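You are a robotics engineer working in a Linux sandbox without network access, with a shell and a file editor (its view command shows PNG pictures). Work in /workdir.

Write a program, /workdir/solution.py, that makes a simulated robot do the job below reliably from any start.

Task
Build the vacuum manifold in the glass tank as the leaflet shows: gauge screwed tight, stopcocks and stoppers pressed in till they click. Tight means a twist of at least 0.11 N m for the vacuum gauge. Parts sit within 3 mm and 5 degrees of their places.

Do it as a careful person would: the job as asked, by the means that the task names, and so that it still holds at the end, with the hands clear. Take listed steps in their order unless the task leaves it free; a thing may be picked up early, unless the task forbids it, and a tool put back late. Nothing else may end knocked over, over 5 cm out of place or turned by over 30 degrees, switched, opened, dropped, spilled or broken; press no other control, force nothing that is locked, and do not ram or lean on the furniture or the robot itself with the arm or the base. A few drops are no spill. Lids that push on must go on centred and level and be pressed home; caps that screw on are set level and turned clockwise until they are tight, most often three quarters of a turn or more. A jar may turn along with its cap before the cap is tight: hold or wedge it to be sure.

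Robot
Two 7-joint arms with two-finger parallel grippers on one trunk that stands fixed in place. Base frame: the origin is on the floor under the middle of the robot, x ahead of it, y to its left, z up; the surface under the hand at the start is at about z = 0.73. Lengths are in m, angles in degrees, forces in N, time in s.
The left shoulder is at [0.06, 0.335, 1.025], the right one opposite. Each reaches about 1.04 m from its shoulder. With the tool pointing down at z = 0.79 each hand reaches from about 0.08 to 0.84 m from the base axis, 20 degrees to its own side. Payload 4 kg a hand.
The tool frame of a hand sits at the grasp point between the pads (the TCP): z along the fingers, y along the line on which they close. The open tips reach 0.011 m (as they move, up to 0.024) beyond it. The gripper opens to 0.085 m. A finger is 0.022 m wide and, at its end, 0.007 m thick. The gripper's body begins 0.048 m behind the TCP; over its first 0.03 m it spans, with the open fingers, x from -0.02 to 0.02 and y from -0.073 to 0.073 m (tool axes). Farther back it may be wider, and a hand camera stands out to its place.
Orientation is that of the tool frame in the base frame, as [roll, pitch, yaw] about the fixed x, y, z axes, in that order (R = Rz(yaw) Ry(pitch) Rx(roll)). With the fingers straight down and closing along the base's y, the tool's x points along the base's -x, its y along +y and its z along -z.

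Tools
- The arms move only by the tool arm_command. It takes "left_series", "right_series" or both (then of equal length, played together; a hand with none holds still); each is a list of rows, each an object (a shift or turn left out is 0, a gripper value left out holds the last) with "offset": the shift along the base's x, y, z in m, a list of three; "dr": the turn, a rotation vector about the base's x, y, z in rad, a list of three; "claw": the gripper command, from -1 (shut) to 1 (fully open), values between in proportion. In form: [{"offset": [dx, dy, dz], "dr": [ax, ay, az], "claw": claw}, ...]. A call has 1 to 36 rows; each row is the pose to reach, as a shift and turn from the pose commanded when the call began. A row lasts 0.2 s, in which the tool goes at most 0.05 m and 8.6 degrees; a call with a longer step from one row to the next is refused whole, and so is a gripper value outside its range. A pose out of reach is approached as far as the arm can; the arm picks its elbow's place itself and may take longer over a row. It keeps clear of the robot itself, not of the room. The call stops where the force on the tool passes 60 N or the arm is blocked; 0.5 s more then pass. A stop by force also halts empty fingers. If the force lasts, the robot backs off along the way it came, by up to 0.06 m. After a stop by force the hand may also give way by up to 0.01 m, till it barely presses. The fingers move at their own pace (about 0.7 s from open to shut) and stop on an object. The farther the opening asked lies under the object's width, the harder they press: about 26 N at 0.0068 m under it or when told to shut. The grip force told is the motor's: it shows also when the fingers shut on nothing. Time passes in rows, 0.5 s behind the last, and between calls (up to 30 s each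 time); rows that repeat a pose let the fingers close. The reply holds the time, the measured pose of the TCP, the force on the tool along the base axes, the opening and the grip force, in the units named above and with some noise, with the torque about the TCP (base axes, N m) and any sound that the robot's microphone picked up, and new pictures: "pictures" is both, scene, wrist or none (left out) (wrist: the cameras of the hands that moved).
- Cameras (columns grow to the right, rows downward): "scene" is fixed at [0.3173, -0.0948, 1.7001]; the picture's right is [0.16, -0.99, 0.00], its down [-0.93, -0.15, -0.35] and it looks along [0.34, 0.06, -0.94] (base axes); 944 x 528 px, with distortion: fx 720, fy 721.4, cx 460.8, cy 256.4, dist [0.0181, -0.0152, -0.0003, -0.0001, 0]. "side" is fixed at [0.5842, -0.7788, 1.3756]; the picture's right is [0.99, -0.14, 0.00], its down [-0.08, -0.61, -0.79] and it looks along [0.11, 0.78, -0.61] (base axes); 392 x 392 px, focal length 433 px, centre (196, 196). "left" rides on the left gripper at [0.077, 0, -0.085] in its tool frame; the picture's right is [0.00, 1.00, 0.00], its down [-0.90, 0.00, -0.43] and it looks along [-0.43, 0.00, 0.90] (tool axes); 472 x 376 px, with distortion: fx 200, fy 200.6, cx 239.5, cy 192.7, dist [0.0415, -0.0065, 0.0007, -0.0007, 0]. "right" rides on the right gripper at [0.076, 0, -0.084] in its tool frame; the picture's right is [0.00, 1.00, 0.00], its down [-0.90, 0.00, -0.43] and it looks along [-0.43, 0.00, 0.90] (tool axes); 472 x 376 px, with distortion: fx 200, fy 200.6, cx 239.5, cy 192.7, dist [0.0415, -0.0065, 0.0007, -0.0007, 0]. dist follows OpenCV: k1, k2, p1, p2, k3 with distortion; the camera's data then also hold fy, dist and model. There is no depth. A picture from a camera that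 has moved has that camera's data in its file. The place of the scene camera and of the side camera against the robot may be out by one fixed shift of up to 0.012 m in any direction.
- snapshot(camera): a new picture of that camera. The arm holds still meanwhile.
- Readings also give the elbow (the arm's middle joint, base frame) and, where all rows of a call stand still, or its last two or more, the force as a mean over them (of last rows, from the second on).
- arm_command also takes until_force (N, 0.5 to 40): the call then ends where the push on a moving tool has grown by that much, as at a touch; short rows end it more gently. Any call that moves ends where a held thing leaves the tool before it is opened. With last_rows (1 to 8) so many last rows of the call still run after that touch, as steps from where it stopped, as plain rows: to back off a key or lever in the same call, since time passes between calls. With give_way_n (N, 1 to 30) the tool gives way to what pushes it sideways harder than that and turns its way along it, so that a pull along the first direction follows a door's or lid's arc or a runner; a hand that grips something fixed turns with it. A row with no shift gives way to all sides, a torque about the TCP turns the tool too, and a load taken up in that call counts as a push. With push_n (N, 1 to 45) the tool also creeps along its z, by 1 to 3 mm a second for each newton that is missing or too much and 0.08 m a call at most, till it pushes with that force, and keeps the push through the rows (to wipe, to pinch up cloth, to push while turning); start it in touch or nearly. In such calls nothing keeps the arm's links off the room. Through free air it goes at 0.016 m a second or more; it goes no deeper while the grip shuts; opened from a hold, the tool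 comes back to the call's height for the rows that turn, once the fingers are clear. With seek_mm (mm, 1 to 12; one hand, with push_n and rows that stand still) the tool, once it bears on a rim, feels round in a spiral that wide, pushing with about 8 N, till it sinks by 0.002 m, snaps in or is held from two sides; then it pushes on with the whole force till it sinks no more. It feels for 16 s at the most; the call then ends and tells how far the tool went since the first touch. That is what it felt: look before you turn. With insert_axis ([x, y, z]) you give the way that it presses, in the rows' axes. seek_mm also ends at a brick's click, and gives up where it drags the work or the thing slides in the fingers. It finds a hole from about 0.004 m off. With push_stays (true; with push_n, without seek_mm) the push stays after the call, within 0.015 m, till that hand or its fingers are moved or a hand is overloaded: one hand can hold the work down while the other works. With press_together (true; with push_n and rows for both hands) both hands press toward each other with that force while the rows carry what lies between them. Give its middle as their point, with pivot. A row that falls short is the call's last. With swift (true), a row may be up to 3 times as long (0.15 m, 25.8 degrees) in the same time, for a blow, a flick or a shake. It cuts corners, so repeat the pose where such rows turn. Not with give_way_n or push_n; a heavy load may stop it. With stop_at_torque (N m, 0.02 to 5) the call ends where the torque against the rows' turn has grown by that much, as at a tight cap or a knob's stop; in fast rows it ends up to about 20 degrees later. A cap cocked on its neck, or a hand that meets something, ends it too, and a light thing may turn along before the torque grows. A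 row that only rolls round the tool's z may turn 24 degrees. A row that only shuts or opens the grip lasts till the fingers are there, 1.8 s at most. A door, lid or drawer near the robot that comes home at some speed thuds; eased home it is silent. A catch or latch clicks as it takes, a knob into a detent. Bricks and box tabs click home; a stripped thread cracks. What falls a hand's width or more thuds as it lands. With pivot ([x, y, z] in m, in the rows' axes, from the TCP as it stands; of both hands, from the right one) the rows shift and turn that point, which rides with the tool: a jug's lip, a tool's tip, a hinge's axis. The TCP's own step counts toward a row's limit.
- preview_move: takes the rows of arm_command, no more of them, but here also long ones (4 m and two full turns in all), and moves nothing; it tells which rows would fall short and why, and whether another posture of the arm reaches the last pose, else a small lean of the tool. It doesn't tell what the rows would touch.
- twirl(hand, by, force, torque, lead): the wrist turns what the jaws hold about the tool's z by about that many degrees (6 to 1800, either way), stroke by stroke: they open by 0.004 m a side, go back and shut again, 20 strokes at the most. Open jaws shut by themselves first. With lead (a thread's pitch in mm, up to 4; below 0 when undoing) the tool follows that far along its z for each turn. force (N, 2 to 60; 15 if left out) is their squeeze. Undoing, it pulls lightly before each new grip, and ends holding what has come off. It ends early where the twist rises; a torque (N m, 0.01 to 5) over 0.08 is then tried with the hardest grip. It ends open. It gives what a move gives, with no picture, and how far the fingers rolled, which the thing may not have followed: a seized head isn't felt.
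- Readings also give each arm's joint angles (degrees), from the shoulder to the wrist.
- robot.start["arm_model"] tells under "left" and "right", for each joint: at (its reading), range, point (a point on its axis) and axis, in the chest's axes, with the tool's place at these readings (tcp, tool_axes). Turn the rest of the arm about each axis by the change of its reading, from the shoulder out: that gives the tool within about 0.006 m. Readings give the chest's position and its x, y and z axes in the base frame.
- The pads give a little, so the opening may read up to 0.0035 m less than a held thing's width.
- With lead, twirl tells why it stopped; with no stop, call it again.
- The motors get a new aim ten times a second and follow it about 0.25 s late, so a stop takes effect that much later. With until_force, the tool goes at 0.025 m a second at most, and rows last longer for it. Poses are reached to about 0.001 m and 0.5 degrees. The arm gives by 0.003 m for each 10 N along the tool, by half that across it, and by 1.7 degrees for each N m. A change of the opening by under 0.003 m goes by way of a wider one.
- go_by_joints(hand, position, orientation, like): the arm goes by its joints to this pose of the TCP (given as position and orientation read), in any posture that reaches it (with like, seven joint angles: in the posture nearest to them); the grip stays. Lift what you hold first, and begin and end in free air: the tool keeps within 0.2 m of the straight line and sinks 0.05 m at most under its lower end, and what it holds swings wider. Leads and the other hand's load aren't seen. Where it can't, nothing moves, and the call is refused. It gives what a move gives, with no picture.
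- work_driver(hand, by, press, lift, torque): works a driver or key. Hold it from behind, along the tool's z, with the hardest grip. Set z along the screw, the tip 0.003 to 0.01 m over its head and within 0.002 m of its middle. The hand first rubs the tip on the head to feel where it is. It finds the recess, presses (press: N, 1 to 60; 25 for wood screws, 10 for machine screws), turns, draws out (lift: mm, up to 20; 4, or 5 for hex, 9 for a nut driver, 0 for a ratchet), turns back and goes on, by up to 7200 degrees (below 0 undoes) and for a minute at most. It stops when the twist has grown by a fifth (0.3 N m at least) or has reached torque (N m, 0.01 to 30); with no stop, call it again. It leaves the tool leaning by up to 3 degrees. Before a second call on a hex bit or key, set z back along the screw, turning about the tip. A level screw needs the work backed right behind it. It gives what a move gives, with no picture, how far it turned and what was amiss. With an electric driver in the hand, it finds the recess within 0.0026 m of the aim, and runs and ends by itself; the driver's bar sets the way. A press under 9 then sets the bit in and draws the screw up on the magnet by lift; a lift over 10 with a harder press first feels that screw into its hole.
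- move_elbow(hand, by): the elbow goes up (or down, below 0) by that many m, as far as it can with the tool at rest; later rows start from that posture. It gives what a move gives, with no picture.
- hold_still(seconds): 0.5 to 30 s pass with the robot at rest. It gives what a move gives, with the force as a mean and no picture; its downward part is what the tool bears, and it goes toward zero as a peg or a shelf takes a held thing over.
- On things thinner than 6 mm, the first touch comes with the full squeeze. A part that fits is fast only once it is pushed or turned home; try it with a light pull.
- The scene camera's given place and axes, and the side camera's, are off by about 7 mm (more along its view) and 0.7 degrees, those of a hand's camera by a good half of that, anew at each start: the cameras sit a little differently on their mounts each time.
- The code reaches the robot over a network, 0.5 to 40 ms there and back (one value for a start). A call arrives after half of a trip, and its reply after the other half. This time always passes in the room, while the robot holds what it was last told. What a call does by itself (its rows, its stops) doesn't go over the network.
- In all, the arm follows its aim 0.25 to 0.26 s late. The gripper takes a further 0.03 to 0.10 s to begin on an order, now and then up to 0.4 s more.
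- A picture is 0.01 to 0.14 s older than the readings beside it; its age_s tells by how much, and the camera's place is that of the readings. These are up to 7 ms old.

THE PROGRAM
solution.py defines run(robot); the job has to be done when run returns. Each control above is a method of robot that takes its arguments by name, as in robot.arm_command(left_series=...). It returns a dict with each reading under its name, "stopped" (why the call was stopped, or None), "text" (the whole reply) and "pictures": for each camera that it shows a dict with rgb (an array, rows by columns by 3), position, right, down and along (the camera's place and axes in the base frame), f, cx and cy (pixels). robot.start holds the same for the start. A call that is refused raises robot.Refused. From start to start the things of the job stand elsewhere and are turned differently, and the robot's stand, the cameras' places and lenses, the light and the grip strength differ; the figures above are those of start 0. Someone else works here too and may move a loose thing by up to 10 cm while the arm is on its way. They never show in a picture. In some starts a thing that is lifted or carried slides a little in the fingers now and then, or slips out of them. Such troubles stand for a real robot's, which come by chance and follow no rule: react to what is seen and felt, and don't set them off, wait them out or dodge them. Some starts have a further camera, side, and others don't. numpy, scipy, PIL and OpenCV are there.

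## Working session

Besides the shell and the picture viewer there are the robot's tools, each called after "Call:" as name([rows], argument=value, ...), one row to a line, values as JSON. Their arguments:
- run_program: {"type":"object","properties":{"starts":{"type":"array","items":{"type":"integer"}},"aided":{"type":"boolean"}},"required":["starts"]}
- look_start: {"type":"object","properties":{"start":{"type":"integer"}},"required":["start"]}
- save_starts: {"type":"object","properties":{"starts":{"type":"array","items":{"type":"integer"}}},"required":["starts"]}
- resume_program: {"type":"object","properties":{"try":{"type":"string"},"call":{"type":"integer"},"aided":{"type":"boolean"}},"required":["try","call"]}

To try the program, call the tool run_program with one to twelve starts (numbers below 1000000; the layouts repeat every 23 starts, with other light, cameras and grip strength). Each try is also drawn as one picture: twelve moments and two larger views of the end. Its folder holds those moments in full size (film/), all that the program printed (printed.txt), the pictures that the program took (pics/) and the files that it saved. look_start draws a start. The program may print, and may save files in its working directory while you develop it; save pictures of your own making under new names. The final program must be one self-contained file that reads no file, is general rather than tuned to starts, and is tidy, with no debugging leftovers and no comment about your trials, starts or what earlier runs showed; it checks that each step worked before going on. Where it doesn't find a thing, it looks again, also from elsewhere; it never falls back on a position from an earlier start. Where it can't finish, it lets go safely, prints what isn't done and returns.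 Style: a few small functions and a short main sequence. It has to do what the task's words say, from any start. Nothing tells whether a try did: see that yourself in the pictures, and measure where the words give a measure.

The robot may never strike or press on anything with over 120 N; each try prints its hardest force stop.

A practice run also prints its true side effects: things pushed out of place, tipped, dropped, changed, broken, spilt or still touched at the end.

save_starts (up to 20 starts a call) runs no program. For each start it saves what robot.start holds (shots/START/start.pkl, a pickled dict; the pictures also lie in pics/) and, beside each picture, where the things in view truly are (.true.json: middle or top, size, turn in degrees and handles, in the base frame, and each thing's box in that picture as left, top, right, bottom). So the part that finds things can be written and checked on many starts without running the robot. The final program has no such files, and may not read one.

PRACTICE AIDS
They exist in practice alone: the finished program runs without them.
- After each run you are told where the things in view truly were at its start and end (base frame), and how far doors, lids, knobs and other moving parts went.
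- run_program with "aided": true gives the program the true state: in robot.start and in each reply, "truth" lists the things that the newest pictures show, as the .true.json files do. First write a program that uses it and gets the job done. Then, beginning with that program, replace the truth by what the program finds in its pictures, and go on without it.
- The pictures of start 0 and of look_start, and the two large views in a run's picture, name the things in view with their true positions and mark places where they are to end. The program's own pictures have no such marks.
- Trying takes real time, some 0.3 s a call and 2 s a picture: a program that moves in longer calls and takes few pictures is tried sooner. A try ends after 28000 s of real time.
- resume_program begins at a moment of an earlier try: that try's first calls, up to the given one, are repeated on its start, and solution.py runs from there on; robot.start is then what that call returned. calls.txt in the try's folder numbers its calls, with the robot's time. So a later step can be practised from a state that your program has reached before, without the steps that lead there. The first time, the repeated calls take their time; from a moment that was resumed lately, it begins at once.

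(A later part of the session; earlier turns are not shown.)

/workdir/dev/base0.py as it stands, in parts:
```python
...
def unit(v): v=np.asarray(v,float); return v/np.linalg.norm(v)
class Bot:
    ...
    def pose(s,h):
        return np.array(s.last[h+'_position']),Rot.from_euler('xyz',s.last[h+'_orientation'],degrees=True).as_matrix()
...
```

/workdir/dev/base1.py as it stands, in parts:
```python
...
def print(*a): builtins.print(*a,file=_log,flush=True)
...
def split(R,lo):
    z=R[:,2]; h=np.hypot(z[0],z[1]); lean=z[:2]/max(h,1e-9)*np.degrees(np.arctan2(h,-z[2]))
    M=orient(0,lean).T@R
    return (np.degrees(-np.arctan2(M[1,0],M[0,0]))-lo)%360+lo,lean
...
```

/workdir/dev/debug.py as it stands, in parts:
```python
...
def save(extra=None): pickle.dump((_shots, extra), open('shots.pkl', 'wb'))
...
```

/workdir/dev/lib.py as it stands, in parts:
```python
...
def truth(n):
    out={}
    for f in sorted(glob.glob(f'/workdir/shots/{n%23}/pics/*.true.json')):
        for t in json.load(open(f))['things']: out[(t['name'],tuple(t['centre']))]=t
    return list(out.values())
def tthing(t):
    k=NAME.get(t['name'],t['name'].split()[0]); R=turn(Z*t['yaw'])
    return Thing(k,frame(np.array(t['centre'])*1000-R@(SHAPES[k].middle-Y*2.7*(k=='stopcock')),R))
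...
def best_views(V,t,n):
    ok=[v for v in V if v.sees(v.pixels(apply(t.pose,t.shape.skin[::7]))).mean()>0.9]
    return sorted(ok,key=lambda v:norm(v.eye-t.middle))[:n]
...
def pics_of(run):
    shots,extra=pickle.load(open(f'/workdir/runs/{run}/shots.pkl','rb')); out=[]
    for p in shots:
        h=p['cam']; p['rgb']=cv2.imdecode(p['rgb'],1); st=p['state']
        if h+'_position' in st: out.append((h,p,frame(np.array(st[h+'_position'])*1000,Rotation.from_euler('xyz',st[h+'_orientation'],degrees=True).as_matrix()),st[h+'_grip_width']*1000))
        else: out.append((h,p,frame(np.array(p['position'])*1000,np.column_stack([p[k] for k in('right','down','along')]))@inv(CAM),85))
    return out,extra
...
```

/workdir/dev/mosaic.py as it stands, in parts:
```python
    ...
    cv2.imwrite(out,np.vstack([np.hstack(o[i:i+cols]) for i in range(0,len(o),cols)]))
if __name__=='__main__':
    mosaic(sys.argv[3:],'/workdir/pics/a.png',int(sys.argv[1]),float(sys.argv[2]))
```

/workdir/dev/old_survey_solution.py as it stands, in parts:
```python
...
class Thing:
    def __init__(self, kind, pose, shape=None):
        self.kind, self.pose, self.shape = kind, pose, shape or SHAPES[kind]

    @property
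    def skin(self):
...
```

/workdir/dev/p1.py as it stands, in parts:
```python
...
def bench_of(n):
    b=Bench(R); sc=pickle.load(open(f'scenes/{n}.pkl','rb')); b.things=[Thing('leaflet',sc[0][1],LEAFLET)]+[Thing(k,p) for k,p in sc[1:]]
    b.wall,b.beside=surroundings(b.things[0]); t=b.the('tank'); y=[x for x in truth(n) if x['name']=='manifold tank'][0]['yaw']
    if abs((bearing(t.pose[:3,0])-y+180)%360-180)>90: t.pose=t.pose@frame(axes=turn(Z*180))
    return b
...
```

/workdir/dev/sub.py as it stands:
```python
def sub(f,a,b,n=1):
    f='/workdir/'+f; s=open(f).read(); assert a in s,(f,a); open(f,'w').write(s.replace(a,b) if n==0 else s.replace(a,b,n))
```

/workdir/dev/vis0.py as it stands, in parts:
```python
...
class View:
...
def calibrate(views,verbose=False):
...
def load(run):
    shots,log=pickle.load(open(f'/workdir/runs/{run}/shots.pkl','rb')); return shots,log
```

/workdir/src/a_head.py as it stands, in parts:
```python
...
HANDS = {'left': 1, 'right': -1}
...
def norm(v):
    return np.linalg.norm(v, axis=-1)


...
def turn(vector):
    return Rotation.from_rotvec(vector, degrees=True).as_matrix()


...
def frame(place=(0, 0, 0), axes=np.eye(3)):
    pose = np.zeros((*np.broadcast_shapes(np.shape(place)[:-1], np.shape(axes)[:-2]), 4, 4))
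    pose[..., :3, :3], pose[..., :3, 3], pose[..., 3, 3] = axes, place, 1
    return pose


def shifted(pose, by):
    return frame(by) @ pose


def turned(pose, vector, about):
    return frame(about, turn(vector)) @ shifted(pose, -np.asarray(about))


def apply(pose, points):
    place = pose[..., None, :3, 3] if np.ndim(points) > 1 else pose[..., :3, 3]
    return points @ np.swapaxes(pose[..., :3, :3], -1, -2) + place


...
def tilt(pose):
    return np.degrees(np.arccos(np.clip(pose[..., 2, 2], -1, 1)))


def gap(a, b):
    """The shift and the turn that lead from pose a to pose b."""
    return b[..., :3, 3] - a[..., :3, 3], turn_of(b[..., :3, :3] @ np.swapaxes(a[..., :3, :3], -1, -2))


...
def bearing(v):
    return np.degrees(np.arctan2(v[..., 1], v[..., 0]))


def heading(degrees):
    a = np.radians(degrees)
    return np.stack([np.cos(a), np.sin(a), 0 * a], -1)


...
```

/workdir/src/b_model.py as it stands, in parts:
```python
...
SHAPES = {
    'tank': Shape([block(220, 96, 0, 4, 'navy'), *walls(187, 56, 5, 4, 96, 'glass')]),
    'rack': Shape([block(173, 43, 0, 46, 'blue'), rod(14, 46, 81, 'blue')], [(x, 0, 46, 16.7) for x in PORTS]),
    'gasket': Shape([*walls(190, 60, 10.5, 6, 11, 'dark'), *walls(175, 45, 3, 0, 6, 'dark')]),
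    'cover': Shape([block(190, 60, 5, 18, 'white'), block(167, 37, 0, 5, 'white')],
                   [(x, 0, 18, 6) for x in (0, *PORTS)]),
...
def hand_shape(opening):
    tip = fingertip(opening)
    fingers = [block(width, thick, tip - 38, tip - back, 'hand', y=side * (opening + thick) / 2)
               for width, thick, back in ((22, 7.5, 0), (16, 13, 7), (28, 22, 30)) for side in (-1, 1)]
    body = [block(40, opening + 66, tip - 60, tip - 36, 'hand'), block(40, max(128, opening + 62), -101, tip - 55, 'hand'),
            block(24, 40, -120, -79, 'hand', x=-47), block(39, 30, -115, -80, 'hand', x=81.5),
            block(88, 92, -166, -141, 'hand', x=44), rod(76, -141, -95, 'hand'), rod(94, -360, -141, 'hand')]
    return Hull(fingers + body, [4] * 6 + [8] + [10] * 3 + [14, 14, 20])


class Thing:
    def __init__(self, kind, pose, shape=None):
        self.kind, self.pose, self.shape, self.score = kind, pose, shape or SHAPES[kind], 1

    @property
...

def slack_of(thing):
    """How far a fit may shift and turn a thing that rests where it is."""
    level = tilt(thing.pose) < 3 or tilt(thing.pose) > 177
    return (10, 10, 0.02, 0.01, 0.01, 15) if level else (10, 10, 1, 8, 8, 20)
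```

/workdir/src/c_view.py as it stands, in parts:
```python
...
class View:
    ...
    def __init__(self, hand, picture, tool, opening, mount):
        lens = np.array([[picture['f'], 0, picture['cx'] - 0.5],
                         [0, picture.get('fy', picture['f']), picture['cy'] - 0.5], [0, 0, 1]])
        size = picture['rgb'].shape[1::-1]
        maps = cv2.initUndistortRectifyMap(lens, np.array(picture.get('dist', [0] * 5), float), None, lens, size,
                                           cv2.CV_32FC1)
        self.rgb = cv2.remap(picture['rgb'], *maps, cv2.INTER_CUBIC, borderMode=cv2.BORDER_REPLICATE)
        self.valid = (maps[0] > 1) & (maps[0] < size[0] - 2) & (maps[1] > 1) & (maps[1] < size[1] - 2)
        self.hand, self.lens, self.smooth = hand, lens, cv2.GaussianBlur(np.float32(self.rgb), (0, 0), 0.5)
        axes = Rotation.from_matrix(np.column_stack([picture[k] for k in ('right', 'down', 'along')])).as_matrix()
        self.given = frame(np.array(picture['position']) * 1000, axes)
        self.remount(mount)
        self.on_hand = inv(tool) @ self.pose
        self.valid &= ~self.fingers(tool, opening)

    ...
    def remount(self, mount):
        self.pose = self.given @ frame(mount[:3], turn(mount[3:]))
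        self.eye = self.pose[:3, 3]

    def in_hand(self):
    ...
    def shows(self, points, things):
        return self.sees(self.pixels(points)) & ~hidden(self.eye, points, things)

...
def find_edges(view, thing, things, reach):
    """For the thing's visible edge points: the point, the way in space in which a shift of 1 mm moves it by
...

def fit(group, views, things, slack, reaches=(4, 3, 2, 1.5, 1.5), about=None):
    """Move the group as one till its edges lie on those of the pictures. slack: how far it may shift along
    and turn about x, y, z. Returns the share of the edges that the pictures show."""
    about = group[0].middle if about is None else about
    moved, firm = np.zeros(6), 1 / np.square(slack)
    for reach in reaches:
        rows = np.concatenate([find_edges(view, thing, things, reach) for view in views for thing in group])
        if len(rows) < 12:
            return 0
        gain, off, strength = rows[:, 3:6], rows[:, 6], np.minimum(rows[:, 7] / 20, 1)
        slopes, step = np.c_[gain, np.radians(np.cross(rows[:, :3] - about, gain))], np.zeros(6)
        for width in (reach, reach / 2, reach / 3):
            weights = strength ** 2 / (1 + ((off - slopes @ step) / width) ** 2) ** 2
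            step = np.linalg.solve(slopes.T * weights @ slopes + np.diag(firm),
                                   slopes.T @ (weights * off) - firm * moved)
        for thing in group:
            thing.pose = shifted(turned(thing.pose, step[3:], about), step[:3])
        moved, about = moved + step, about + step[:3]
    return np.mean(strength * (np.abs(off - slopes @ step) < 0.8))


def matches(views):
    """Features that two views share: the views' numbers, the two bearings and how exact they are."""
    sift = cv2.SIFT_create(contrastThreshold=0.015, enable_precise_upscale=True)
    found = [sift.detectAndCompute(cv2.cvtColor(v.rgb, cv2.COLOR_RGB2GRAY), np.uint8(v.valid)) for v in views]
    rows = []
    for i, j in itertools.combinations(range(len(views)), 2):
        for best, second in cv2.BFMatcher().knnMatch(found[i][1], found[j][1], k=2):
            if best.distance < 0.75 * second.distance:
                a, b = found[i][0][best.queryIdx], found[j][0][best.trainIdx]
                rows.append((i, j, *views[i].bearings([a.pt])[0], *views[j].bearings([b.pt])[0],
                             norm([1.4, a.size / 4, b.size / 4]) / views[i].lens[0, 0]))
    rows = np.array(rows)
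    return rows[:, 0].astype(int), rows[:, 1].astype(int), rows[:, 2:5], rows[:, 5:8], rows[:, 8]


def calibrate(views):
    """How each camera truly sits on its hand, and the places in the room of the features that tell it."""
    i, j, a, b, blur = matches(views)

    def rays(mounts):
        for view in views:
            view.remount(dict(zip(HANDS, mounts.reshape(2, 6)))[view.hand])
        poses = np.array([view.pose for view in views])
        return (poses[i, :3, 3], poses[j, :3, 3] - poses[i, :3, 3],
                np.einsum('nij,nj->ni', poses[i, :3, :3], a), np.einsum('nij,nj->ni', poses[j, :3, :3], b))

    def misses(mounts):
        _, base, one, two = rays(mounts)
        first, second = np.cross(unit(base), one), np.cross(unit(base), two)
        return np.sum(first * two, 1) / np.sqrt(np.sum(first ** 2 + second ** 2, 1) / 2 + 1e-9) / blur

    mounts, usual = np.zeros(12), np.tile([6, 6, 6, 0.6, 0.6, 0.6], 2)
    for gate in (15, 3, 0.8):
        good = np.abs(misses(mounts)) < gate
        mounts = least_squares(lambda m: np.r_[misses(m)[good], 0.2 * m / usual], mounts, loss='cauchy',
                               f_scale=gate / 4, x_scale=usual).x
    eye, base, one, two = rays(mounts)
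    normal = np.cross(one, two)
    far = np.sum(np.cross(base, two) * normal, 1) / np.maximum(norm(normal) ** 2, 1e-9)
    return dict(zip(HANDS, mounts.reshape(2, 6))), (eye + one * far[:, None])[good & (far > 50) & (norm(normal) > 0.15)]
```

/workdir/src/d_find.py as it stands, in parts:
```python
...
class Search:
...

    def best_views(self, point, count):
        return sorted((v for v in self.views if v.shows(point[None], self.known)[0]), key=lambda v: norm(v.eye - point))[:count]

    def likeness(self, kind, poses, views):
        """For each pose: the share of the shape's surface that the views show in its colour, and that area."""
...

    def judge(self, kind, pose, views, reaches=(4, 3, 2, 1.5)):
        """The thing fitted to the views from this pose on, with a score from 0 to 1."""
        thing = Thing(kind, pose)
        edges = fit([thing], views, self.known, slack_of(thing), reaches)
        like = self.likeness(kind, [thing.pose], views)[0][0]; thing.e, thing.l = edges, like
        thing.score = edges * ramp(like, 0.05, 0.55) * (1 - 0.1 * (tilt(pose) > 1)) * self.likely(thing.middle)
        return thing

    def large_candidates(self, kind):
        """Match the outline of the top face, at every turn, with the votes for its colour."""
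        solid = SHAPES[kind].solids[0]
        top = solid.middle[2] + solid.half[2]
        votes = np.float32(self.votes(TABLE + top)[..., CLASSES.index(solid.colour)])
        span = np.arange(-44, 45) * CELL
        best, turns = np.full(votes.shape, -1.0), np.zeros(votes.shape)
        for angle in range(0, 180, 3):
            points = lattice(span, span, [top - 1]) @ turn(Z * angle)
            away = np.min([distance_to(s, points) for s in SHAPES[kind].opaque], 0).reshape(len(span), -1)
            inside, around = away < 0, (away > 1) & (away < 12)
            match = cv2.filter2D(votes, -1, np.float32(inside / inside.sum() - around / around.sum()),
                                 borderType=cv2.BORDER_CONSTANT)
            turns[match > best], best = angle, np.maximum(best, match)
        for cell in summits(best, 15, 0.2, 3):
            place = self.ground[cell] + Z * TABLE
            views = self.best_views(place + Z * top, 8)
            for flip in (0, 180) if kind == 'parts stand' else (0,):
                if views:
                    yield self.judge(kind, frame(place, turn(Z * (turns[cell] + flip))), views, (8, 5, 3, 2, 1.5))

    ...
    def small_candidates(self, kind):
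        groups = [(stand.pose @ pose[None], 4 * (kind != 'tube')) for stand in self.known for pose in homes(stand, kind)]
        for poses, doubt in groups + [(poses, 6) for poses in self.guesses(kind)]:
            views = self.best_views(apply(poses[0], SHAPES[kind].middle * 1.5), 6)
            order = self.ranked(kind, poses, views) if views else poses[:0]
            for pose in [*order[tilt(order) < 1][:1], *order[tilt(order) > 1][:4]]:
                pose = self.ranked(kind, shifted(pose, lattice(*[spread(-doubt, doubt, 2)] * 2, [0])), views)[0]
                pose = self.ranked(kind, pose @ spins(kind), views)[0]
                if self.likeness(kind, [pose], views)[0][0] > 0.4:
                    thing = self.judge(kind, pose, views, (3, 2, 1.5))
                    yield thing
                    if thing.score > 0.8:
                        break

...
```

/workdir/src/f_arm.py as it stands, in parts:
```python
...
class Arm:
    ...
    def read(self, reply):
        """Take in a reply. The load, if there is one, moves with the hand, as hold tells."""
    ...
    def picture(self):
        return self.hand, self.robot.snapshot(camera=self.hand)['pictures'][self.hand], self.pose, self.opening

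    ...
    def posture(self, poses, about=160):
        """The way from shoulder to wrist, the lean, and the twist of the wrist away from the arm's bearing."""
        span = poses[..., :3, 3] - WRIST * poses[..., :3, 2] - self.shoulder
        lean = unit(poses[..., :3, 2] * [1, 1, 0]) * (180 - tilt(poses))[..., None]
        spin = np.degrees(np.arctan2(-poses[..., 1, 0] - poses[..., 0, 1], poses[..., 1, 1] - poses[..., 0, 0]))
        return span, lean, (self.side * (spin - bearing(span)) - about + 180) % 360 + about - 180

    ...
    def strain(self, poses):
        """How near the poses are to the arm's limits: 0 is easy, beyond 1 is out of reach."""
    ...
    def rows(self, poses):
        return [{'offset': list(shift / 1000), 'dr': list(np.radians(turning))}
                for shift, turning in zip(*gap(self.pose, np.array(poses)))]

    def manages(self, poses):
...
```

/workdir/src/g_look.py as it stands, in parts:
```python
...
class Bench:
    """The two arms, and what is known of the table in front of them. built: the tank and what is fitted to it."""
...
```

```bash
cd /workdir; ls runs/009_start6 runs/010_start6; sed -n '/^def run/,$p' runs/010_start6/solution.py | cut -c1-220; cat runs/010_start6/log.txt | cut -c1-200 | head -60; tail -22 runs/009_start6/log.txt | cut -c1-250
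```

```text
runs/009_start6:
calls.txt
film.png
log.txt
printed.txt
shots.pkl
solution.py

runs/010_start6:
calls.txt
film.png
log.txt
printed.txt
shots.pkl
solution.py
def run(robot):
    b=Aid(robot); h='right'
    p,R=b.pose(h); b.move(h,p,R,claw=claw(0.06)); b.move(h,[0.656,0.026,p[2]],orient(20)); b.fine(h,np.array([0.656,0.026,0.884]),orient(20)); b.move(h,b.pose(h)[0],orient(20),claw=-1,hold=2); b.tell(h,b.last)
    n=0
    for i in range(32):
        r=b.upd(robot.arm_command(right_series=[{'dr':[0,0,-np.radians(5*(k+1))]} for k in range(2)]+[{'dr':[0,0,-np.radians(10)]}]*3,push_n=8)); b.tell(h,r)
        if abs(r['right_wrist_torque'][2])>0.1:
            n+=1; b.truth(); b.show('gauge','cover','manifold tank')
            if n>4 or abs(r['right_wrist_torque'][2])>0.5: break
    b.truth(); b.show('gauge','cover','tank')
    p,R=b.pose(h); b.move(h,p,R,claw=claw(0.06)); b.move(h,p+UP*0.03,R); b.snap(h,'gauge done'); b.move(h,p+[-0.1,-0.1,0.06],R); b.park(h)
    b.truth(); b.show('gauge','cover','tank')
    b.save()
   fine 2 [-0.5  0.2 -0.1] [-0.09 -0.03  0.4 ]
  t 326.7 p [0.6554, 0.0261, 0.8841] [180.0, 0.0, -160.0] F [0.2, 0.7, -0.3] M [-0.09, -0.01, 0.03] w 0.038 
  t 328.2 p [0.6554, 0.0261, 0.884] [-180.0, 0.2, -170.1] F [-1.8, -1.4, 8.6] M [-0.09, 0.12, 0.03] w 0.038 
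  t 329.7 p [0.6554, 0.0262, 0.884] [180.0, 0.2, 179.6] F [-2.1, 0.2, 7.9] M [-0.11, 0.09, 0.02] w 0.038 
  t 331.3 p [0.6554, 0.0263, 0.8839] [180.0, 0.3, 170.0] F [-1.8, 0.1, 8.5] M [-0.1, 0.15, 0.03] w 0.038 
  t 332.8 p [0.6554, 0.0263, 0.8839] [179.9, 0.3, 159.8] F [-0.9, 2.1, 8.0] M [-0.17, 0.17, -0.02] w 0.038 
  t 334.4 p [0.6555, 0.0263, 0.8839] [179.9, 0.2, 149.9] F [-1.6, 1.1, 8.4] M [-0.2, 0.13, 0.03] w 0.038 
  t 335.9 p [0.6555, 0.0264, 0.8838] [179.9, 0.2, 140.0] F [-0.6, 1.1, 7.3] M [-0.15, 0.19, 0.06] w 0.038 
  t 337.4 p [0.6556, 0.0264, 0.8838] [179.9, 0.2, 129.8] F [0.6, 2.2, 7.7] M [-0.11, 0.19, 0.01] w 0.038 
  t 338.9 p [0.6556, 0.0264, 0.8838] [179.9, 0.2, 120.0] F [-0.6, 1.5, 7.3] M [-0.14, 0.2, 0.01] w 0.038 
  t 340.5 p [0.6557, 0.0264, 0.8837] [179.8, 0.1, 109.9] F [0.0, 1.4, 8.5] M [-0.14, 0.22, 0.04] w 0.038 
  t 342.0 p [0.6558, 0.0263, 0.8837] [179.8, -0.2, 100.0] F [-0.8, 1.2, 7.9] M [-0.04, 0.19, 0.01] w 0.038 
  t 343.6 p [0.6559, 0.0263, 0.8837] [179.8, -0.2, 89.8] F [-0.6, 1.0, 7.9] M [-0.05, 0.15, 0.0] w 0.038 
  t 345.1 p [0.6559, 0.0263, 0.8836] [179.8, -0.1, 80.3] F [-0.5, -0.3, 8.7] M [0.07, 0.15, 0.1] w 0.038 
  t 346.6 p [0.656, 0.0263, 0.8836] [179.8, -0.2, 70.2] F [-1.2, 0.6, 8.9] M [0.14, 0.18, 0.17] w 0.038 
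   T manifold tank [0.655, 0.027, 0.778] -90.0 0 [0.73, 0.826] 
   T manifold cover [0.656, 0.026, 0.835] 90.0 0 [0.826, 0.844] 
   T vacuum gauge [0.656, 0.026, 0.856] 25.0 0 [0.836, 0.876] 
  t 348.2 p [0.6559, 0.026, 0.8831] [179.9, -0.2, 60.4] F [-2.4, -0.6, 8.7] M [-0.04, 0.02, 0.23] w 0.0378 
   T manifold tank [0.655, 0.027, 0.778] -90.0 0 [0.73, 0.826] 
   T manifold cover [0.656, 0.026, 0.835] 90.0 0 [0.826, 0.844] 
   T vacuum gauge [0.656, 0.026, 0.856] 24.0 0 [0.836, 0.876] 
  t 349.8 p [0.6557, 0.0268, 0.8821] [179.9, -0.3, 51.0] F [-1.9, -0.4, 8.6] M [-0.01, 0.04, 0.55] w 0.0378 
   T manifold tank [0.655, 0.027, 0.778] -90.0 0 [0.73, 0.826] 
   T manifold cover [0.655, 0.026, 0.835] 89.0 0 [0.826, 0.844] 
   T vacuum gauge [0.655, 0.026, 0.856] 24.0 0 [0.836, 0.876] 
   T manifold tank [0.655, 0.027, 0.778] -90.0 0 [0.73, 0.826] 
   T tank gasket [0.655, 0.027, 0.825] -90.0 0 [0.82, 0.831] 
   T manifold cover [0.655, 0.026, 0.835] 89.0 0 [0.826, 0.844] 
   T vacuum gauge [0.655, 0.026, 0.856] 24.0 0 [0.836, 0.876] 
   T manifold tank [0.655, 0.027, 0.778] -90.0 0 [0.73, 0.826] 
   T tank gasket [0.655, 0.027, 0.825] -90.0 0 [0.82, 0.831] 
   T manifold cover [0.655, 0.026, 0.835] 89.0 0 [0.826, 0.844] 
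   T vacuum gauge [0.655, 0.026, 0.856] 24.0 0 [0.836, 0.876] 
   T manifold cover [0.655, 0.027, 0.835] 91.0 0 [0.826, 0.844] 
   T vacuum gauge [0.657, 0.027, 0.864] 75.0 1 [0.844, 0.884] 
  t 241.0 p [0.656, 0.0276, 0.8916] [179.7, -0.1, 140.1] F [-0.2, 1.2, 5.9] M [0.01, 0.0, 0.01] w 0.0377 
  t 242.9 p [0.6551, 0.0275, 0.8867] [179.8, 0.1, 99.8] F [-0.9, 0.2, 4.9] M [-0.05, 0.1, 0.04] w 0.0377 
  t 244.9 p [0.656, 0.0274, 0.8863] [179.7, -0.2, 60.0] F [2.8, 0.5, 5.7] M [-0.02, 0.09, 0.0] w 0.0377 
  t 246.9 p [0.6568, 0.0266, 0.8864] [-180.0, -0.2, 20.0] F [0.1, 0.6, 4.1] M [-0.11, -0.09, 0.01] w 0.0377 
  t 248.9 p [0.6567, 0.0257, 0.8864] [179.9, -0.2, -20.0] F [1.0, -0.5, 5.5] M [-0.01, -0.06, 0.01] w 0.0377 
  t 250.9 p [0.6562, 0.0252, 0.8863] [179.9, -0.2, -60.2] F [-0.5, -2.6, 3.9] M [0.01, 0.06, 0.05] w 0.0377 
  t 252.9 p [0.6556, 0.0252, 0.8861] [-180.0, 0.1, -100.1] F [-2.8, -3.3, 4.6] M [-0.14, 0.09, 0.01] w 0.0377 
   T manifold tank [0.655, 0.027, 0.778] -90.0 0 [0.73, 0.826] 
   T tank gasket [0.655, 0.027, 0.825] -90.0 0 [0.82, 0.831] 
   T manifold cover [0.656, 0.026, 0.835] 90.0 0 [0.826, 0.844] 
   T vacuum gauge [0.656, 0.026, 0.858] 155.0 0 [0.838, 0.878] 
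  t 312.6 p [0.656, 0.0262, 0.8845] [-179.9, -0.2, -100.4] F [-0.2, 0.1, -0.6] M [0.0, -0.02, -0.01] w 0.0552  fingers rolled: 720.0 strokes: 5
   T manifold tank [0.655, 0.027, 0.778] -90.0 0 [0.73, 0.826] 
   T tank gasket [0.656, 0.027, 0.825] -90.0 0 [0.82, 0.831] 
   T manifold cover [0.656, 0.026, 0.835] 90.0 0 [0.826, 0.844] 
   T vacuum gauge [0.656, 0.026, 0.856] 155.0 0 [0.836, 0.876] 
   T manifold tank [0.655, 0.027, 0.778] -90.0 0 [0.73, 0.826] 
   T tank gasket [0.656, 0.027, 0.825] -90.0 0 [0.82, 0.831] 
   T manifold cover [0.656, 0.026, 0.835] 90.0 0 [0.826, 0.844] 
   T vacuum gauge [0.656, 0.026, 0.856] 155.0 0 [0.836, 0.876] 
```

```bash
cd /workdir/dev; cat > k1.py <<'E'
from p1 import *
b=Bench(R); rows=[]
for f in sorted(glob.glob('/workdir/runs/02[0-3]*/shots.pkl')):
    shots,_=pickle.load(open(f,'rb'))
    for p in shots:
        st=p['state']; h=p['cam']
        if h+'_joint angles' not in st: continue
        a=b.arms[h=='right']; pose=frame(np.array(st[h+'_position'])*1000,Rotation.from_euler('xyz',st[h+'_orientation'],degrees=True).as_matrix())
        span,lean,tw=a.posture(pose); q=np.array(st[h+'_joint angles'])
        rad=heading(bearing(span)); 
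        rows.append([a.side,tw,lean@rad,a.side*lean@np.cross(Z,rad),a.side*bearing(span),norm(span),span[2],*q,a.strain(pose)])
rows=np.array(rows); np.save('kin.npy',rows); print(len(rows))
res=(rows[:,13]-(180-rows[:,1])+180)%360-180
for side in (1,-1):
    m=rows[:,0]==side
    A=np.c_[np.ones(m.sum()),rows[m,2:5]]; c=np.linalg.lstsq(A,res[m],rcond=None)[0]; print(side,c,res[m].std(),(res[m]-A@c).std(), np.percentile(res[m],[1,10,50,90,99]))
    A=np.c_[np.ones(m.sum()),rows[m,2:5],rows[m,9],rows[m,11]]; c=np.linalg.lstsq(A,res[m],rcond=None)[0]; print(side,c,(res[m]-A@c).std())
np.set_printoptions(precision=0)
for r,e in list(zip(rows,res))[-40:]: print(r[:14],round(e))
E
python3 k1.py
```

```text
317
1 [ 6.71 -0.05 -0.26  0.34] 20.321873556236568 17.413475679045444 [-48.32 -25.63   0.26  22.88  43.4 ]
1 [ 1.69 -0.14  0.15 -0.    0.02 -0.7 ] 5.627267345108578
-1 [ 8.38 -0.13 -0.26  0.22] 19.546336932081914 17.446164131608235 [-37.71 -28.1    3.18  24.25  43.79]
-1 [ 0.27 -0.14 -0.14 -0.02  0.23 -0.41] 5.321935785853508
[ -1. 183.   3.  22. -34. 697. 132.  44.  65.  37.  40. -12.  75.   6.] 9
[ -1. 131.   4.  21. -26. 668. 121.  36.  60.  30.  52.  -5.  66.  55.] 6
[ -1. 226.  -2. -45.   6. 654.  63.   0.  62.  16.  56. -61.  80. -22.] 23
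[ -1. 229.   4. -22.  -6. 663. 120.  16.  59.  28.  53. -47.  75. -30.] 19
[ -1.  34.  27.  36. -33. 540.  52.  50.  52.  31.  88.  36.  20. 111.] -35
[ -1.  83.  -1.  45. -37. 681.  49.  46.  68.  30.  47.  19.  68.  92.] -5
[  1.  98.   0.  -0. -12. 484. 135.   5.  34.  -9.  99.   7.  47.  77.] -5
[  1. 211.  -0.  -0. -31. 639. 229.  37.  44.  13.  61.  -9.  76. -24.] 6
[  1. 208.  -0.  -0. -27. 692. 159.  31.  59.  12.  42. -11.  80. -23.] 5
[  1. 105.   0.  -0. -12. 621. 145.   8.  50.  -8.  65.   7.  65.  71.] -4
[  1. 112.  -0.   0. -22. 675. 214.  18.  52.  -9.  48.   8.  81.  65.] -3
[  1. 106.   0.  -1. -21. 667. 194.  16.  52. -11.  51.   8.  77.  70.] -4
[  1. 101.   0.  -2. -21. 663. 184.  16.  52. -11.  52.   7.  76.  75.] -4
[  1.  95.   1.  -8.   2. 606. 137.  -8.  49. -12.  70.   1.  62.  83.] -2
[  1. 120.   4.  -7. -30. 718. 215.  27.  62. -11.  26.   3.  88.  58.] -2
[  1. 116.   5.  -7. -29. 705. 191.  26.  60. -12.  34.   3.  81.  62.] -2
[  1. 115.   4.  -8. -29. 705. 183.  26.  61. -12.  34.   3.  81.  62.] -2
[  1.  95.   0.  -0.  -6. 614. 147.   1.  48.  -8.  67.   7.  64.  81.] -4
[  1.  95.  -0.   0.  -6. 611. 131.   1.  50.  -8.  68.   7.  63.  81.] -4
[  1.  55.   0.   0. -25. 682. 205.  17.  55. -21.  45.  17.  82. 118.] -7
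[  1.  53.  -1.  -1. -24. 681. 183.  16.  57. -21.  45.  17.  81. 119.] -8
[  1.  50.  -1.  -1. -24. 675. 158.  16.  58. -22.  47.  18.  78. 122.] -8
[  1.  99.   0.   0.  -9. 615. 148.   4.  48.  -9.  67.   8.  65.  77.] -4
[  1.  99.   0.   0.  -9. 614. 131.   4.  50.  -9.  68.   8.  63.  76.] -4
[  1.  30.  -0.  -0. -30. 719. 205.  25.  64. -25.  26.  22.  93. 144.] -5
[  1.  31.  -1.  -1. -30. 717. 184.  25.  65. -25.  27.  22.  91. 144.] -6
[  1.  31.  -1.  -1. -30. 713. 158.  24.  66. -25.  29.  22.  88. 143.] -6
[  1.  87.  -1. -25. -15. 499. 125.   0.  39. -22.  95. -14.  49.  99.] 7
[  1.  87.  -1. -25. -15. 478.  28.  -1.  49. -23. 100. -14.  35. 104.] 11
[  1. 109.   8. -23. -19. 555. 137.   9.  43. -16.  83. -16.  48.  80.] 9
[  1. 106.   7. -24. -16. 636. 145.   9.  52. -14.  61. -15.  61.  80.] 5
[ -1. 265.   0.   0.  -9. 437. 125.  44.  40.  54. 110. -41.  52. -44.] 40
[ -1. 265.  -0.   0. -10. 424.  59.  40.  46.  48. 113. -50.  44. -38.] 47
[ -1. 125.  -0.   0. -35. 651. 171.  40.  51.  13.  57. -11.  73.  61.] 7
[ -1. 122.  -0.   0. -31. 715. 176.  33.  63.  10.  29.  -9.  88.  62.] 3
[ -1. 181.   8.  -0. -16. 692. 153.  22.  60.  20.  41. -19.  73.   7.] 8
[ -1. 181.   8.   0. -16. 678.  86.  23.  64.  21.  47. -21.  64.   9.] 10
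[ -1. 181.   8.  -0. -31. 683. 205.  38.  54.  21.  46. -18.  75.   8.] 8
[ -1. 179.   8.   0. -32. 686. 210.  38.  54.  20.  44. -17.  76.   8.] 8
[   1.  305.    0.   -0.  -27.  697.  200.   34.   58.   26.   39.  -22.   86. -116.] 9
```

```bash
cd /workdir/dev; cat t17.py; python3 - <<'E'
from sub import sub
sub('src/f_arm.py',"""        return [{'offset': list(shift / 1000), 'dr': list(np.radians(turning))}
                for shift, turning in zip(*gap(self.pose, np.array(poses)))]
""","""        rows, last = [], 0 * Z
        for shift, turning in zip(*gap(self.pose, np.array(poses))):
            last = min(turning, turning - 360 * unit(turning), key=lambda option: norm(option - last))
            rows.append({'offset': list(shift / 1000), 'dr': list(np.radians(last))})
        return rows
""")
E
cat > c1.py <<'E'
from lib import *
def refine(views,things,mounts,reaches=(3,2,1.5,1.5),fixed=False,n=10,verbose=False):
    """joint"""
    hands=list(HANDS); start=np.r_[mounts['left'],mounts['right']]; m=start.copy()
    for reach in reaches:
        A=[];B=[];W=[]
        for k,t in enumerate(things):
            for v in best_views(views,t,n):
                rows=find_edges(v,t,things,reach)
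                if not len(rows): continue
                P,g=rows[:,:3],rows[:,3:6]; a=np.zeros((len(rows),12+3*len(things)))
                i=6*hands.index(v.hand); R_=v.pose[:3,:3]
                a[:,i:i+3]=-g@R_; a[:,i+3:i+6]=-np.radians(np.cross(P-v.eye,g))@R_
                if not fixed: a[:,12+3*k:12+3*k+2]=g[:,:2]; a[:,12+3*k+2]=np.radians(np.cross(P-t.middle,g))[:,2]
                A.append(a);B.append(rows[:,6]);W.append(np.minimum(rows[:,7]/20,1)**2)
        A,B,W=map(np.concatenate,(A,B,W)); step=np.zeros(A.shape[1]); firm=np.r_[np.tile([1,1,1,100,100,100],2)*0.3,np.full(3*len(things),0.01)]
        for width in (reach,reach/2,reach/3):
            w=W/(1+((B-A@step)/width)**2)**2
            step=np.linalg.solve(A.T*w@A+np.diag(firm),A.T@(w*B))
        m=m+step[:12]
        for v in views: v.remount(m.reshape(2,6)[hands.index(v.hand)])
        for k,t in enumerate(things): s=step[12+3*k:15+3*k]; t.pose=shifted(turned(t.pose,Z*s[2],t.middle),[s[0],s[1],0])
        if verbose: print(m,np.sqrt(np.sum(w*(B-A@step)**2)/w.sum()))
    return dict(zip(hands,m.reshape(2,6)))
def errs(things,T):
    out=[]
    for t in things:
        c=[x for x in T if x.kind==t.kind and norm(x.middle-t.middle)<8]
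        if c and tilt(t.pose)<3: out.append((t.middle-c[0].middle)[:2])
    out=np.array(out); return f'n{len(out)} mean{out.mean(0)} rms{np.sqrt((out**2).mean(0))}'
if __name__=='__main__':
  for run in sys.argv[1:]:
    run=os.path.basename(run); n=int(run.split('start')[1])%23
    P,_=pics_of(run); P=P[:21]; mounts,cloud=calibrate([View(*p,np.zeros(6)) for p in P[:12]]); V=[View(*p,mounts[p[0]]) for p in P]
    sc=pickle.load(open(f'scenes/{n}.pkl','rb')); things=[Thing(k,p) for k,p in sc[1:] if tilt(p)<3]
    T=[tthing(t) for t in truth(n) if t['tilt']<3]
    for t in things:
        z=[x for x in T if x.kind==t.kind and norm(x.middle-t.middle)<8]
        t.pose=frame([*t.pose[:2,3],730 if t.pose[2,3]<732.5 else {True:733.5,False:736.7}[t.pose[2,3]<735]],turn(Z*bearing(t.pose[:3,0])))
        fit([t],best_views(V,t,8),things,slack_of(t))
    e0=errs(things,T); big=[t for t in things if not t.shape.small]
    m0=dict(mounts); m1=refine(V,big,mounts)
    for t in things: fit([t],best_views(V,t,8),things,slack_of(t))
    e1=errs(things,T); m2=refine(V,things,m1); e2=errs(things,T)
    print(run,e0,'|',e1,'|',e2)
    print('    ',*[np.r_[m['left'],m['right']] for m in (m0,m1,m2)],sep='\n    ')
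E
time python3 c1.py 023_start6 020_start23 020_start24 021_start10
```

```text
from lib import *
from t12 import report
for run in sys.argv[1:]:
    run=os.path.basename(run); n=int(run.split('start')[1]); V,L=load2(run,22); t0=time.time()
    P=table_points(L,30); S=Search(V,P,[L]); found=S.find(PARTS); report(n,found,S)
    pickle.dump([(t.kind,t.pose) for t in [L]+found],open(f'/workdir/dev/scenes/{n%23}.pkl','wb'))
    pickle.dump([(t.kind,t.e,t.l,tilt(t.pose),t in found,not any(overlap(t,f) for f in found),abs(local(table_frame(L),t.middle)[0])>345,t.middle) for t in S.all],open(f'/tmp/cand{n%23}.pkl','wb'))
023_start6 n16 mean[-0.19 -0.62] rms[0.38 0.7 ] | n16 mean[ 0.18 -0.5 ] rms[0.36 0.61] | n16 mean[ 0.11 -0.52] rms[0.28 0.62]
    
    [ 2.26  6.18 -0.41  0.55  0.4  -0.29 -0.98 -2.75 -0.69  0.17  0.   -0.02]
    [ 3.29  4.5   0.49  0.41  0.21 -0.26 -1.2  -3.36  0.22  0.18  0.04  0.04]
    [ 3.25  5.19  0.31  0.51  0.21 -0.28 -0.84 -3.28  0.09  0.18 -0.02  0.  ]
020_start23 n15 mean[ 0.05 -0.45] rms[0.31 0.52] | n15 mean[ 0.21 -0.43] rms[0.42 0.51] | n15 mean[ 0.19 -0.44] rms[0.38 0.51]
    
    [ 0.48 -0.73  3.09 -0.13  0.06 -0.01 -2.39  5.58  7.11 -0.26  0.02 -0.2 ]
    [ 0.91 -1.21  3.71 -0.15 -0.02 -0.05 -2.59  5.66  7.67 -0.21  0.02 -0.13]
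    [ 0.77 -1.24  3.56 -0.15  0.   -0.03 -2.64  5.47  7.44 -0.24  0.04 -0.15]
020_start24 n16 mean[-0.52 -0.84] rms[0.65 0.94] | n16 mean[-0.45 -0.74] rms[0.58 0.83] | n16 mean[-0.49 -0.84] rms[0.62 0.94]
    
    [-5.15 -2.56  1.75 -0.07  0.11 -0.34  0.94 -2.46 -8.79  0.15 -0.37 -0.3 ]
    [-4.57 -2.23  1.74  0.01  0.   -0.35  0.96 -1.65 -8.75  0.32 -0.38 -0.33]
    [-4.79 -1.98  1.5   0.04  0.04 -0.35  0.7  -2.3  -8.86  0.19 -0.34 -0.32]
021_start10 n16 mean[-1.36  0.77] rms[1.39 0.82] | n16 mean[-1.21  0.8 ] rms[1.24 0.82] | n16 mean[-1.22  0.79] rms[1.24 0.82]
    
    [ 0.12 -2.4   7.98 -0.34  0.11 -0.15  4.86 -2.41 -1.45 -0.07 -0.14  0.09]
    [ 0.32 -1.95  8.6  -0.22  0.07 -0.17  4.95 -1.9  -0.73  0.07 -0.13  0.18]
    [ 0.5  -1.94  8.49 -0.23  0.05 -0.14  4.89 -2.03 -0.98  0.04 -0.12  0.17]
real	0m19.516s
user	0m25.386s
sys	0m0.468s
```

```bash
cd /workdir/dev; grep -h "force on the tool changed" ../runs/008_start6/log.txt | head -1 | cut -c100-500; python3 - <<'E'
from sub import sub
import re
# ---- model
sub('src/b_model.py',"""        self.kind, self.pose, self.shape, self.score = kind, pose, shape or SHAPES[kind], 1
""","""        self.kind, self.pose, self.shape = kind, pose, shape or SHAPES[kind]
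        self.score, self.base = 1, None
""")
s=open('/workdir/src/b_model.py').read()
s=s[:s.index('def slack_of')]+'''def motions(shifts=(), turns=()):
    """Rows of a shift and a turn: the ways in which a fit may move a thing, each as long as is usual for it."""
    return np.array([[*shift, 0, 0, 0] for shift in shifts] + [[0, 0, 0, *turning] for turning in turns], float)


def slack_of(thing):
    """The motions of a thing that rests where it is."""
    axis = thing.pose[:3, 2]
    spin = [axis * 15] * (thing.kind == 'stopcock' or not thing.shape.small)
    if abs(axis[2]) > 0.99:
        return motions([X * 10, Y * 10], spin)
    return motions([X * 10, Y * 10, Z], [Z * 20, np.cross(Z, axis) * 8, *spin])
'''
open('/workdir/src/b_model.py','w').write(s)
sub('src/b_model.py',"for width, thick, back in ((22, 7.5, 0), (16, 13, 7), (28, 22, 30))","for width, thick, back in ((22, 7.5, 0), (16, 13, 7), (28, 22, 30))")
# ---- view
sub('src/c_view.py',"""        self.given = frame(np.array(picture['position']) * 1000, axes)
        self.remount(mount)
        self.on_hand = inv(tool) @ self.pose
""","""        self.given, self.tool = frame(np.array(picture['position']) * 1000, axes), tool
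        self.remount(mount)
""")
sub('src/c_view.py',"""        self.pose = self.given @ frame(mount[:3], turn(mount[3:]))
        self.eye = self.pose[:3, 3]
""","""        self.mount, self.pose = mount, self.given @ frame(mount[:3], turn(mount[3:]))
        self.eye, self.on_hand = self.pose[:3, 3], inv(self.tool) @ self.pose
""")
s=open('/workdir/src/c_view.py').read()
a,b=s.index('def fit('),s.index('def matches')
s=s[:a]+'''def slopes_of(rows, about):
    """How many pixels each edge point moves for a shift along, and a turn about, x, y and z."""
    return np.c_[rows[:, 3:6], np.radians(np.cross(rows[:, :3] - about, rows[:, 3:6]))]


def best_step(slopes, rows, reach, moved=0):
    """The step that best closes the offsets of the edges, strays aside, and how well each edge then agrees."""
    off, strength, step = rows[:, 6], np.minimum(rows[:, 7] / 20, 1), np.zeros(slopes.shape[1])
    for width in (reach, reach / 2, reach / 3):
        weights = strength ** 2 / (1 + ((off - slopes @ step) / width) ** 2) ** 2
        step = np.linalg.solve(slopes.T * weights @ slopes + np.eye(len(step)), slopes.T @ (weights * off) - moved)
    return step, strength * (np.abs(off - slopes @ step) < 0.8)


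def fit(thing, views, things, slack, reaches=(6, 4, 3, 2, 1.5), about=None):
    """Move the thing, by the motions in slack, till its edges lie on those of the pictures. Returns the share
    of its edges that the pictures show, lengthwise or crosswise, whichever is less."""
    about, moved = thing.middle if about is None else about, 0
    for reach in reaches:
        rows = np.concatenate([find_edges(view, thing, things, reach) for view in views])
        if len(rows) < 12:
            return 0
        step, agreement = best_step(slopes_of(rows, about) @ slack.T, rows, reach, moved)
        shift, turning = np.split(step @ slack, 2)
        thing.pose, moved, about = shifted(turned(thing.pose, turning, about), shift), moved + step, about + shift
    across = (unit(rows[:, 3:6]) @ thing.pose[:3, :2]) ** 2
    return agreement.mean() if thing.shape.small else min((agreement @ across + 5 * agreement.mean()) / (across.sum(0) + 5))


def nearest_views(views, point, things, count):
    return sorted((v for v in views if v.shows(point[None], things)[0]), key=lambda v: norm(v.eye - point))[:count]


def refine(views, things):
    """Fit the places of the things and the mounts of the cameras, all at once, to the views."""
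    usual, slacks = np.array([2, 2, 2, 0.2, 0.2, 0.2]), [slack_of(thing) for thing in things]
    cuts = np.cumsum([6, 6] + [len(slack) for slack in slacks])
    for reach in (3, 2, 1.5, 1.5):
        rows, slopes = [], []
        for i, thing in enumerate(things):
            for view in nearest_views(views, thing.middle, [t for t in things if t is not thing], 10):
                rows.append(find_edges(view, thing, things, reach))
                slopes.append(np.zeros((len(rows[-1]), cuts[-1])))
                parts, axes = np.split(slopes[-1], cuts, 1), np.kron(np.eye(2), view.pose[:3, :3])
                parts[list(HANDS).index(view.hand)][:] = -slopes_of(rows[-1], view.eye) @ axes * usual
                parts[2 + i][:] = slopes_of(rows[-1], thing.middle) @ slacks[i].T
        steps = np.split(best_step(np.concatenate(slopes), np.concatenate(rows), reach)[0], cuts)
        for view in views:
            view.remount(view.mount + steps[list(HANDS).index(view.hand)] * usual)
        for thing, slack, step in zip(things, slacks, steps[2:]):
            thing.pose = shifted(turned(thing.pose, (step @ slack)[3:], thing.middle), (step @ slack)[:3])


'''+s[b:]
s=s.replace("    return dict(zip(HANDS, mounts.reshape(2, 6))), (eye + one","    return (eye + one").replace('''"""How each camera truly sits on its hand, and the places in the room of the features that tell it."""''','''"""Work out how each camera truly sits on its hand. Returns the places of the features that tell it."""''')
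open('/workdir/src/c_view.py','w').write(s)
# ---- find
sub('src/d_find.py',"""    def best_views(self, point, count):
        return sorted((v for v in self.views if v.shows(point[None], self.known)[0]), key=lambda v: norm(v.eye - point))[:count]

""","")
sub('src/d_find.py',"self.best_views(place + Z * top, 8)","nearest_views(self.views, place + Z * top, self.known, 8)")
sub('src/d_find.py',"self.best_views(apply(poses[0], SHAPES[kind].middle * 1.5), 6)","nearest_views(self.views, apply(poses[0], SHAPES[kind].middle * 1.5), self.known, 6)")
sub('src/d_find.py',"fit([thing], views","fit(thing, views")
sub('src/d_find.py',"def judge(self, kind, pose, views, reaches=(4, 3, 2, 1.5)):","def judge(self, kind, pose, views, reaches):")
sub('dev/lib.py',"""    mounts,cloud=calibrate([View(*p,np.zeros(6)) for p in P[:12]])
""","""    V=[View(*p,np.zeros(6)) for p in P[:12]]; cloud=calibrate(V); mounts={v.hand:v.mount for v in V}
""")
E
cat t12.py | head -24
```

```text
016 stopped in row 9 (left hand): the force on the tool changed by as much as was asked; the commanded pose now lies on the row's line, as far along as the tool got stopped in row 9 (left hand): the force on the tool changed by as much as was asked; the commanded pose now lies on the row's line, as far along as the tool got
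from lib import *
ALL=['tank','rack','gasket','cover','tube stand','parts stand','gauge',*CARTRIDGES]+['tube','stopcock','stopper']*4
def report(n,found,S):
    T=truth(n); out=[]; miss=list(ALL)
    for f in found: miss.remove(f.kind)
    for t in T:
        k=NAME.get(t['name'],t['name'].split()[0]); c=np.array(t['centre'])*1000
        f=min([f for f in found if f.kind==k],key=lambda f:norm(f.middle-c),default=None)
        if f is None or norm(f.middle-c)>5.5 or abs(tilt(f.pose)-t['tilt'])>8: out.append(f"BAD {k}{np.int_(c[:2])}/{t['tilt']}"+(f"({norm(f.middle-c):.0f}mm/{tilt(f.pose):.0f})" if f and norm(f.middle-c)<30 else ''))
    rest=[t for t in S.all if t not in found and not any(overlap(t,f) for f in found)]
    nm=lambda f:f"{f.kind[:3]+f.kind[-2:]}{f.score*100:.0f}"+(f'/{tilt(f.pose):.0f}' if tilt(f.pose)>3 else '')
    print(n,*miss,*out,'| low',*[nm(f)+(str(np.int_(f.middle[:2])) if f.kind!='tube' else '') for f in found if f.shape.small and (f.score<0.55 or tilt(f.pose)>3)],'| false',*[nm(t)+str(np.int_(t.middle[:2])) for t in sorted(rest,key=lambda t:-t.score)[:1]])
if __name__=='__main__':
  for run in sys.argv[1:]:
    n=int(run.split('start')[1]); V,m,cloud,_=load(os.path.basename(run))
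    if n in(4,5) and '006' in run: V=[v for v in V if v.hand=='right']
    t0=time.time()
    for h in HANDS:
        W=[v for v in V if v.hand==h]
        if W:
            u=usual_table_tone(W)
            for v in W: classify(v,u)
    S=Search(V,(200,-600),(1050,650),[]); found=S.find(ALL); print('t',round(time.time()-t0),end=' '); report(n,found,S)
```

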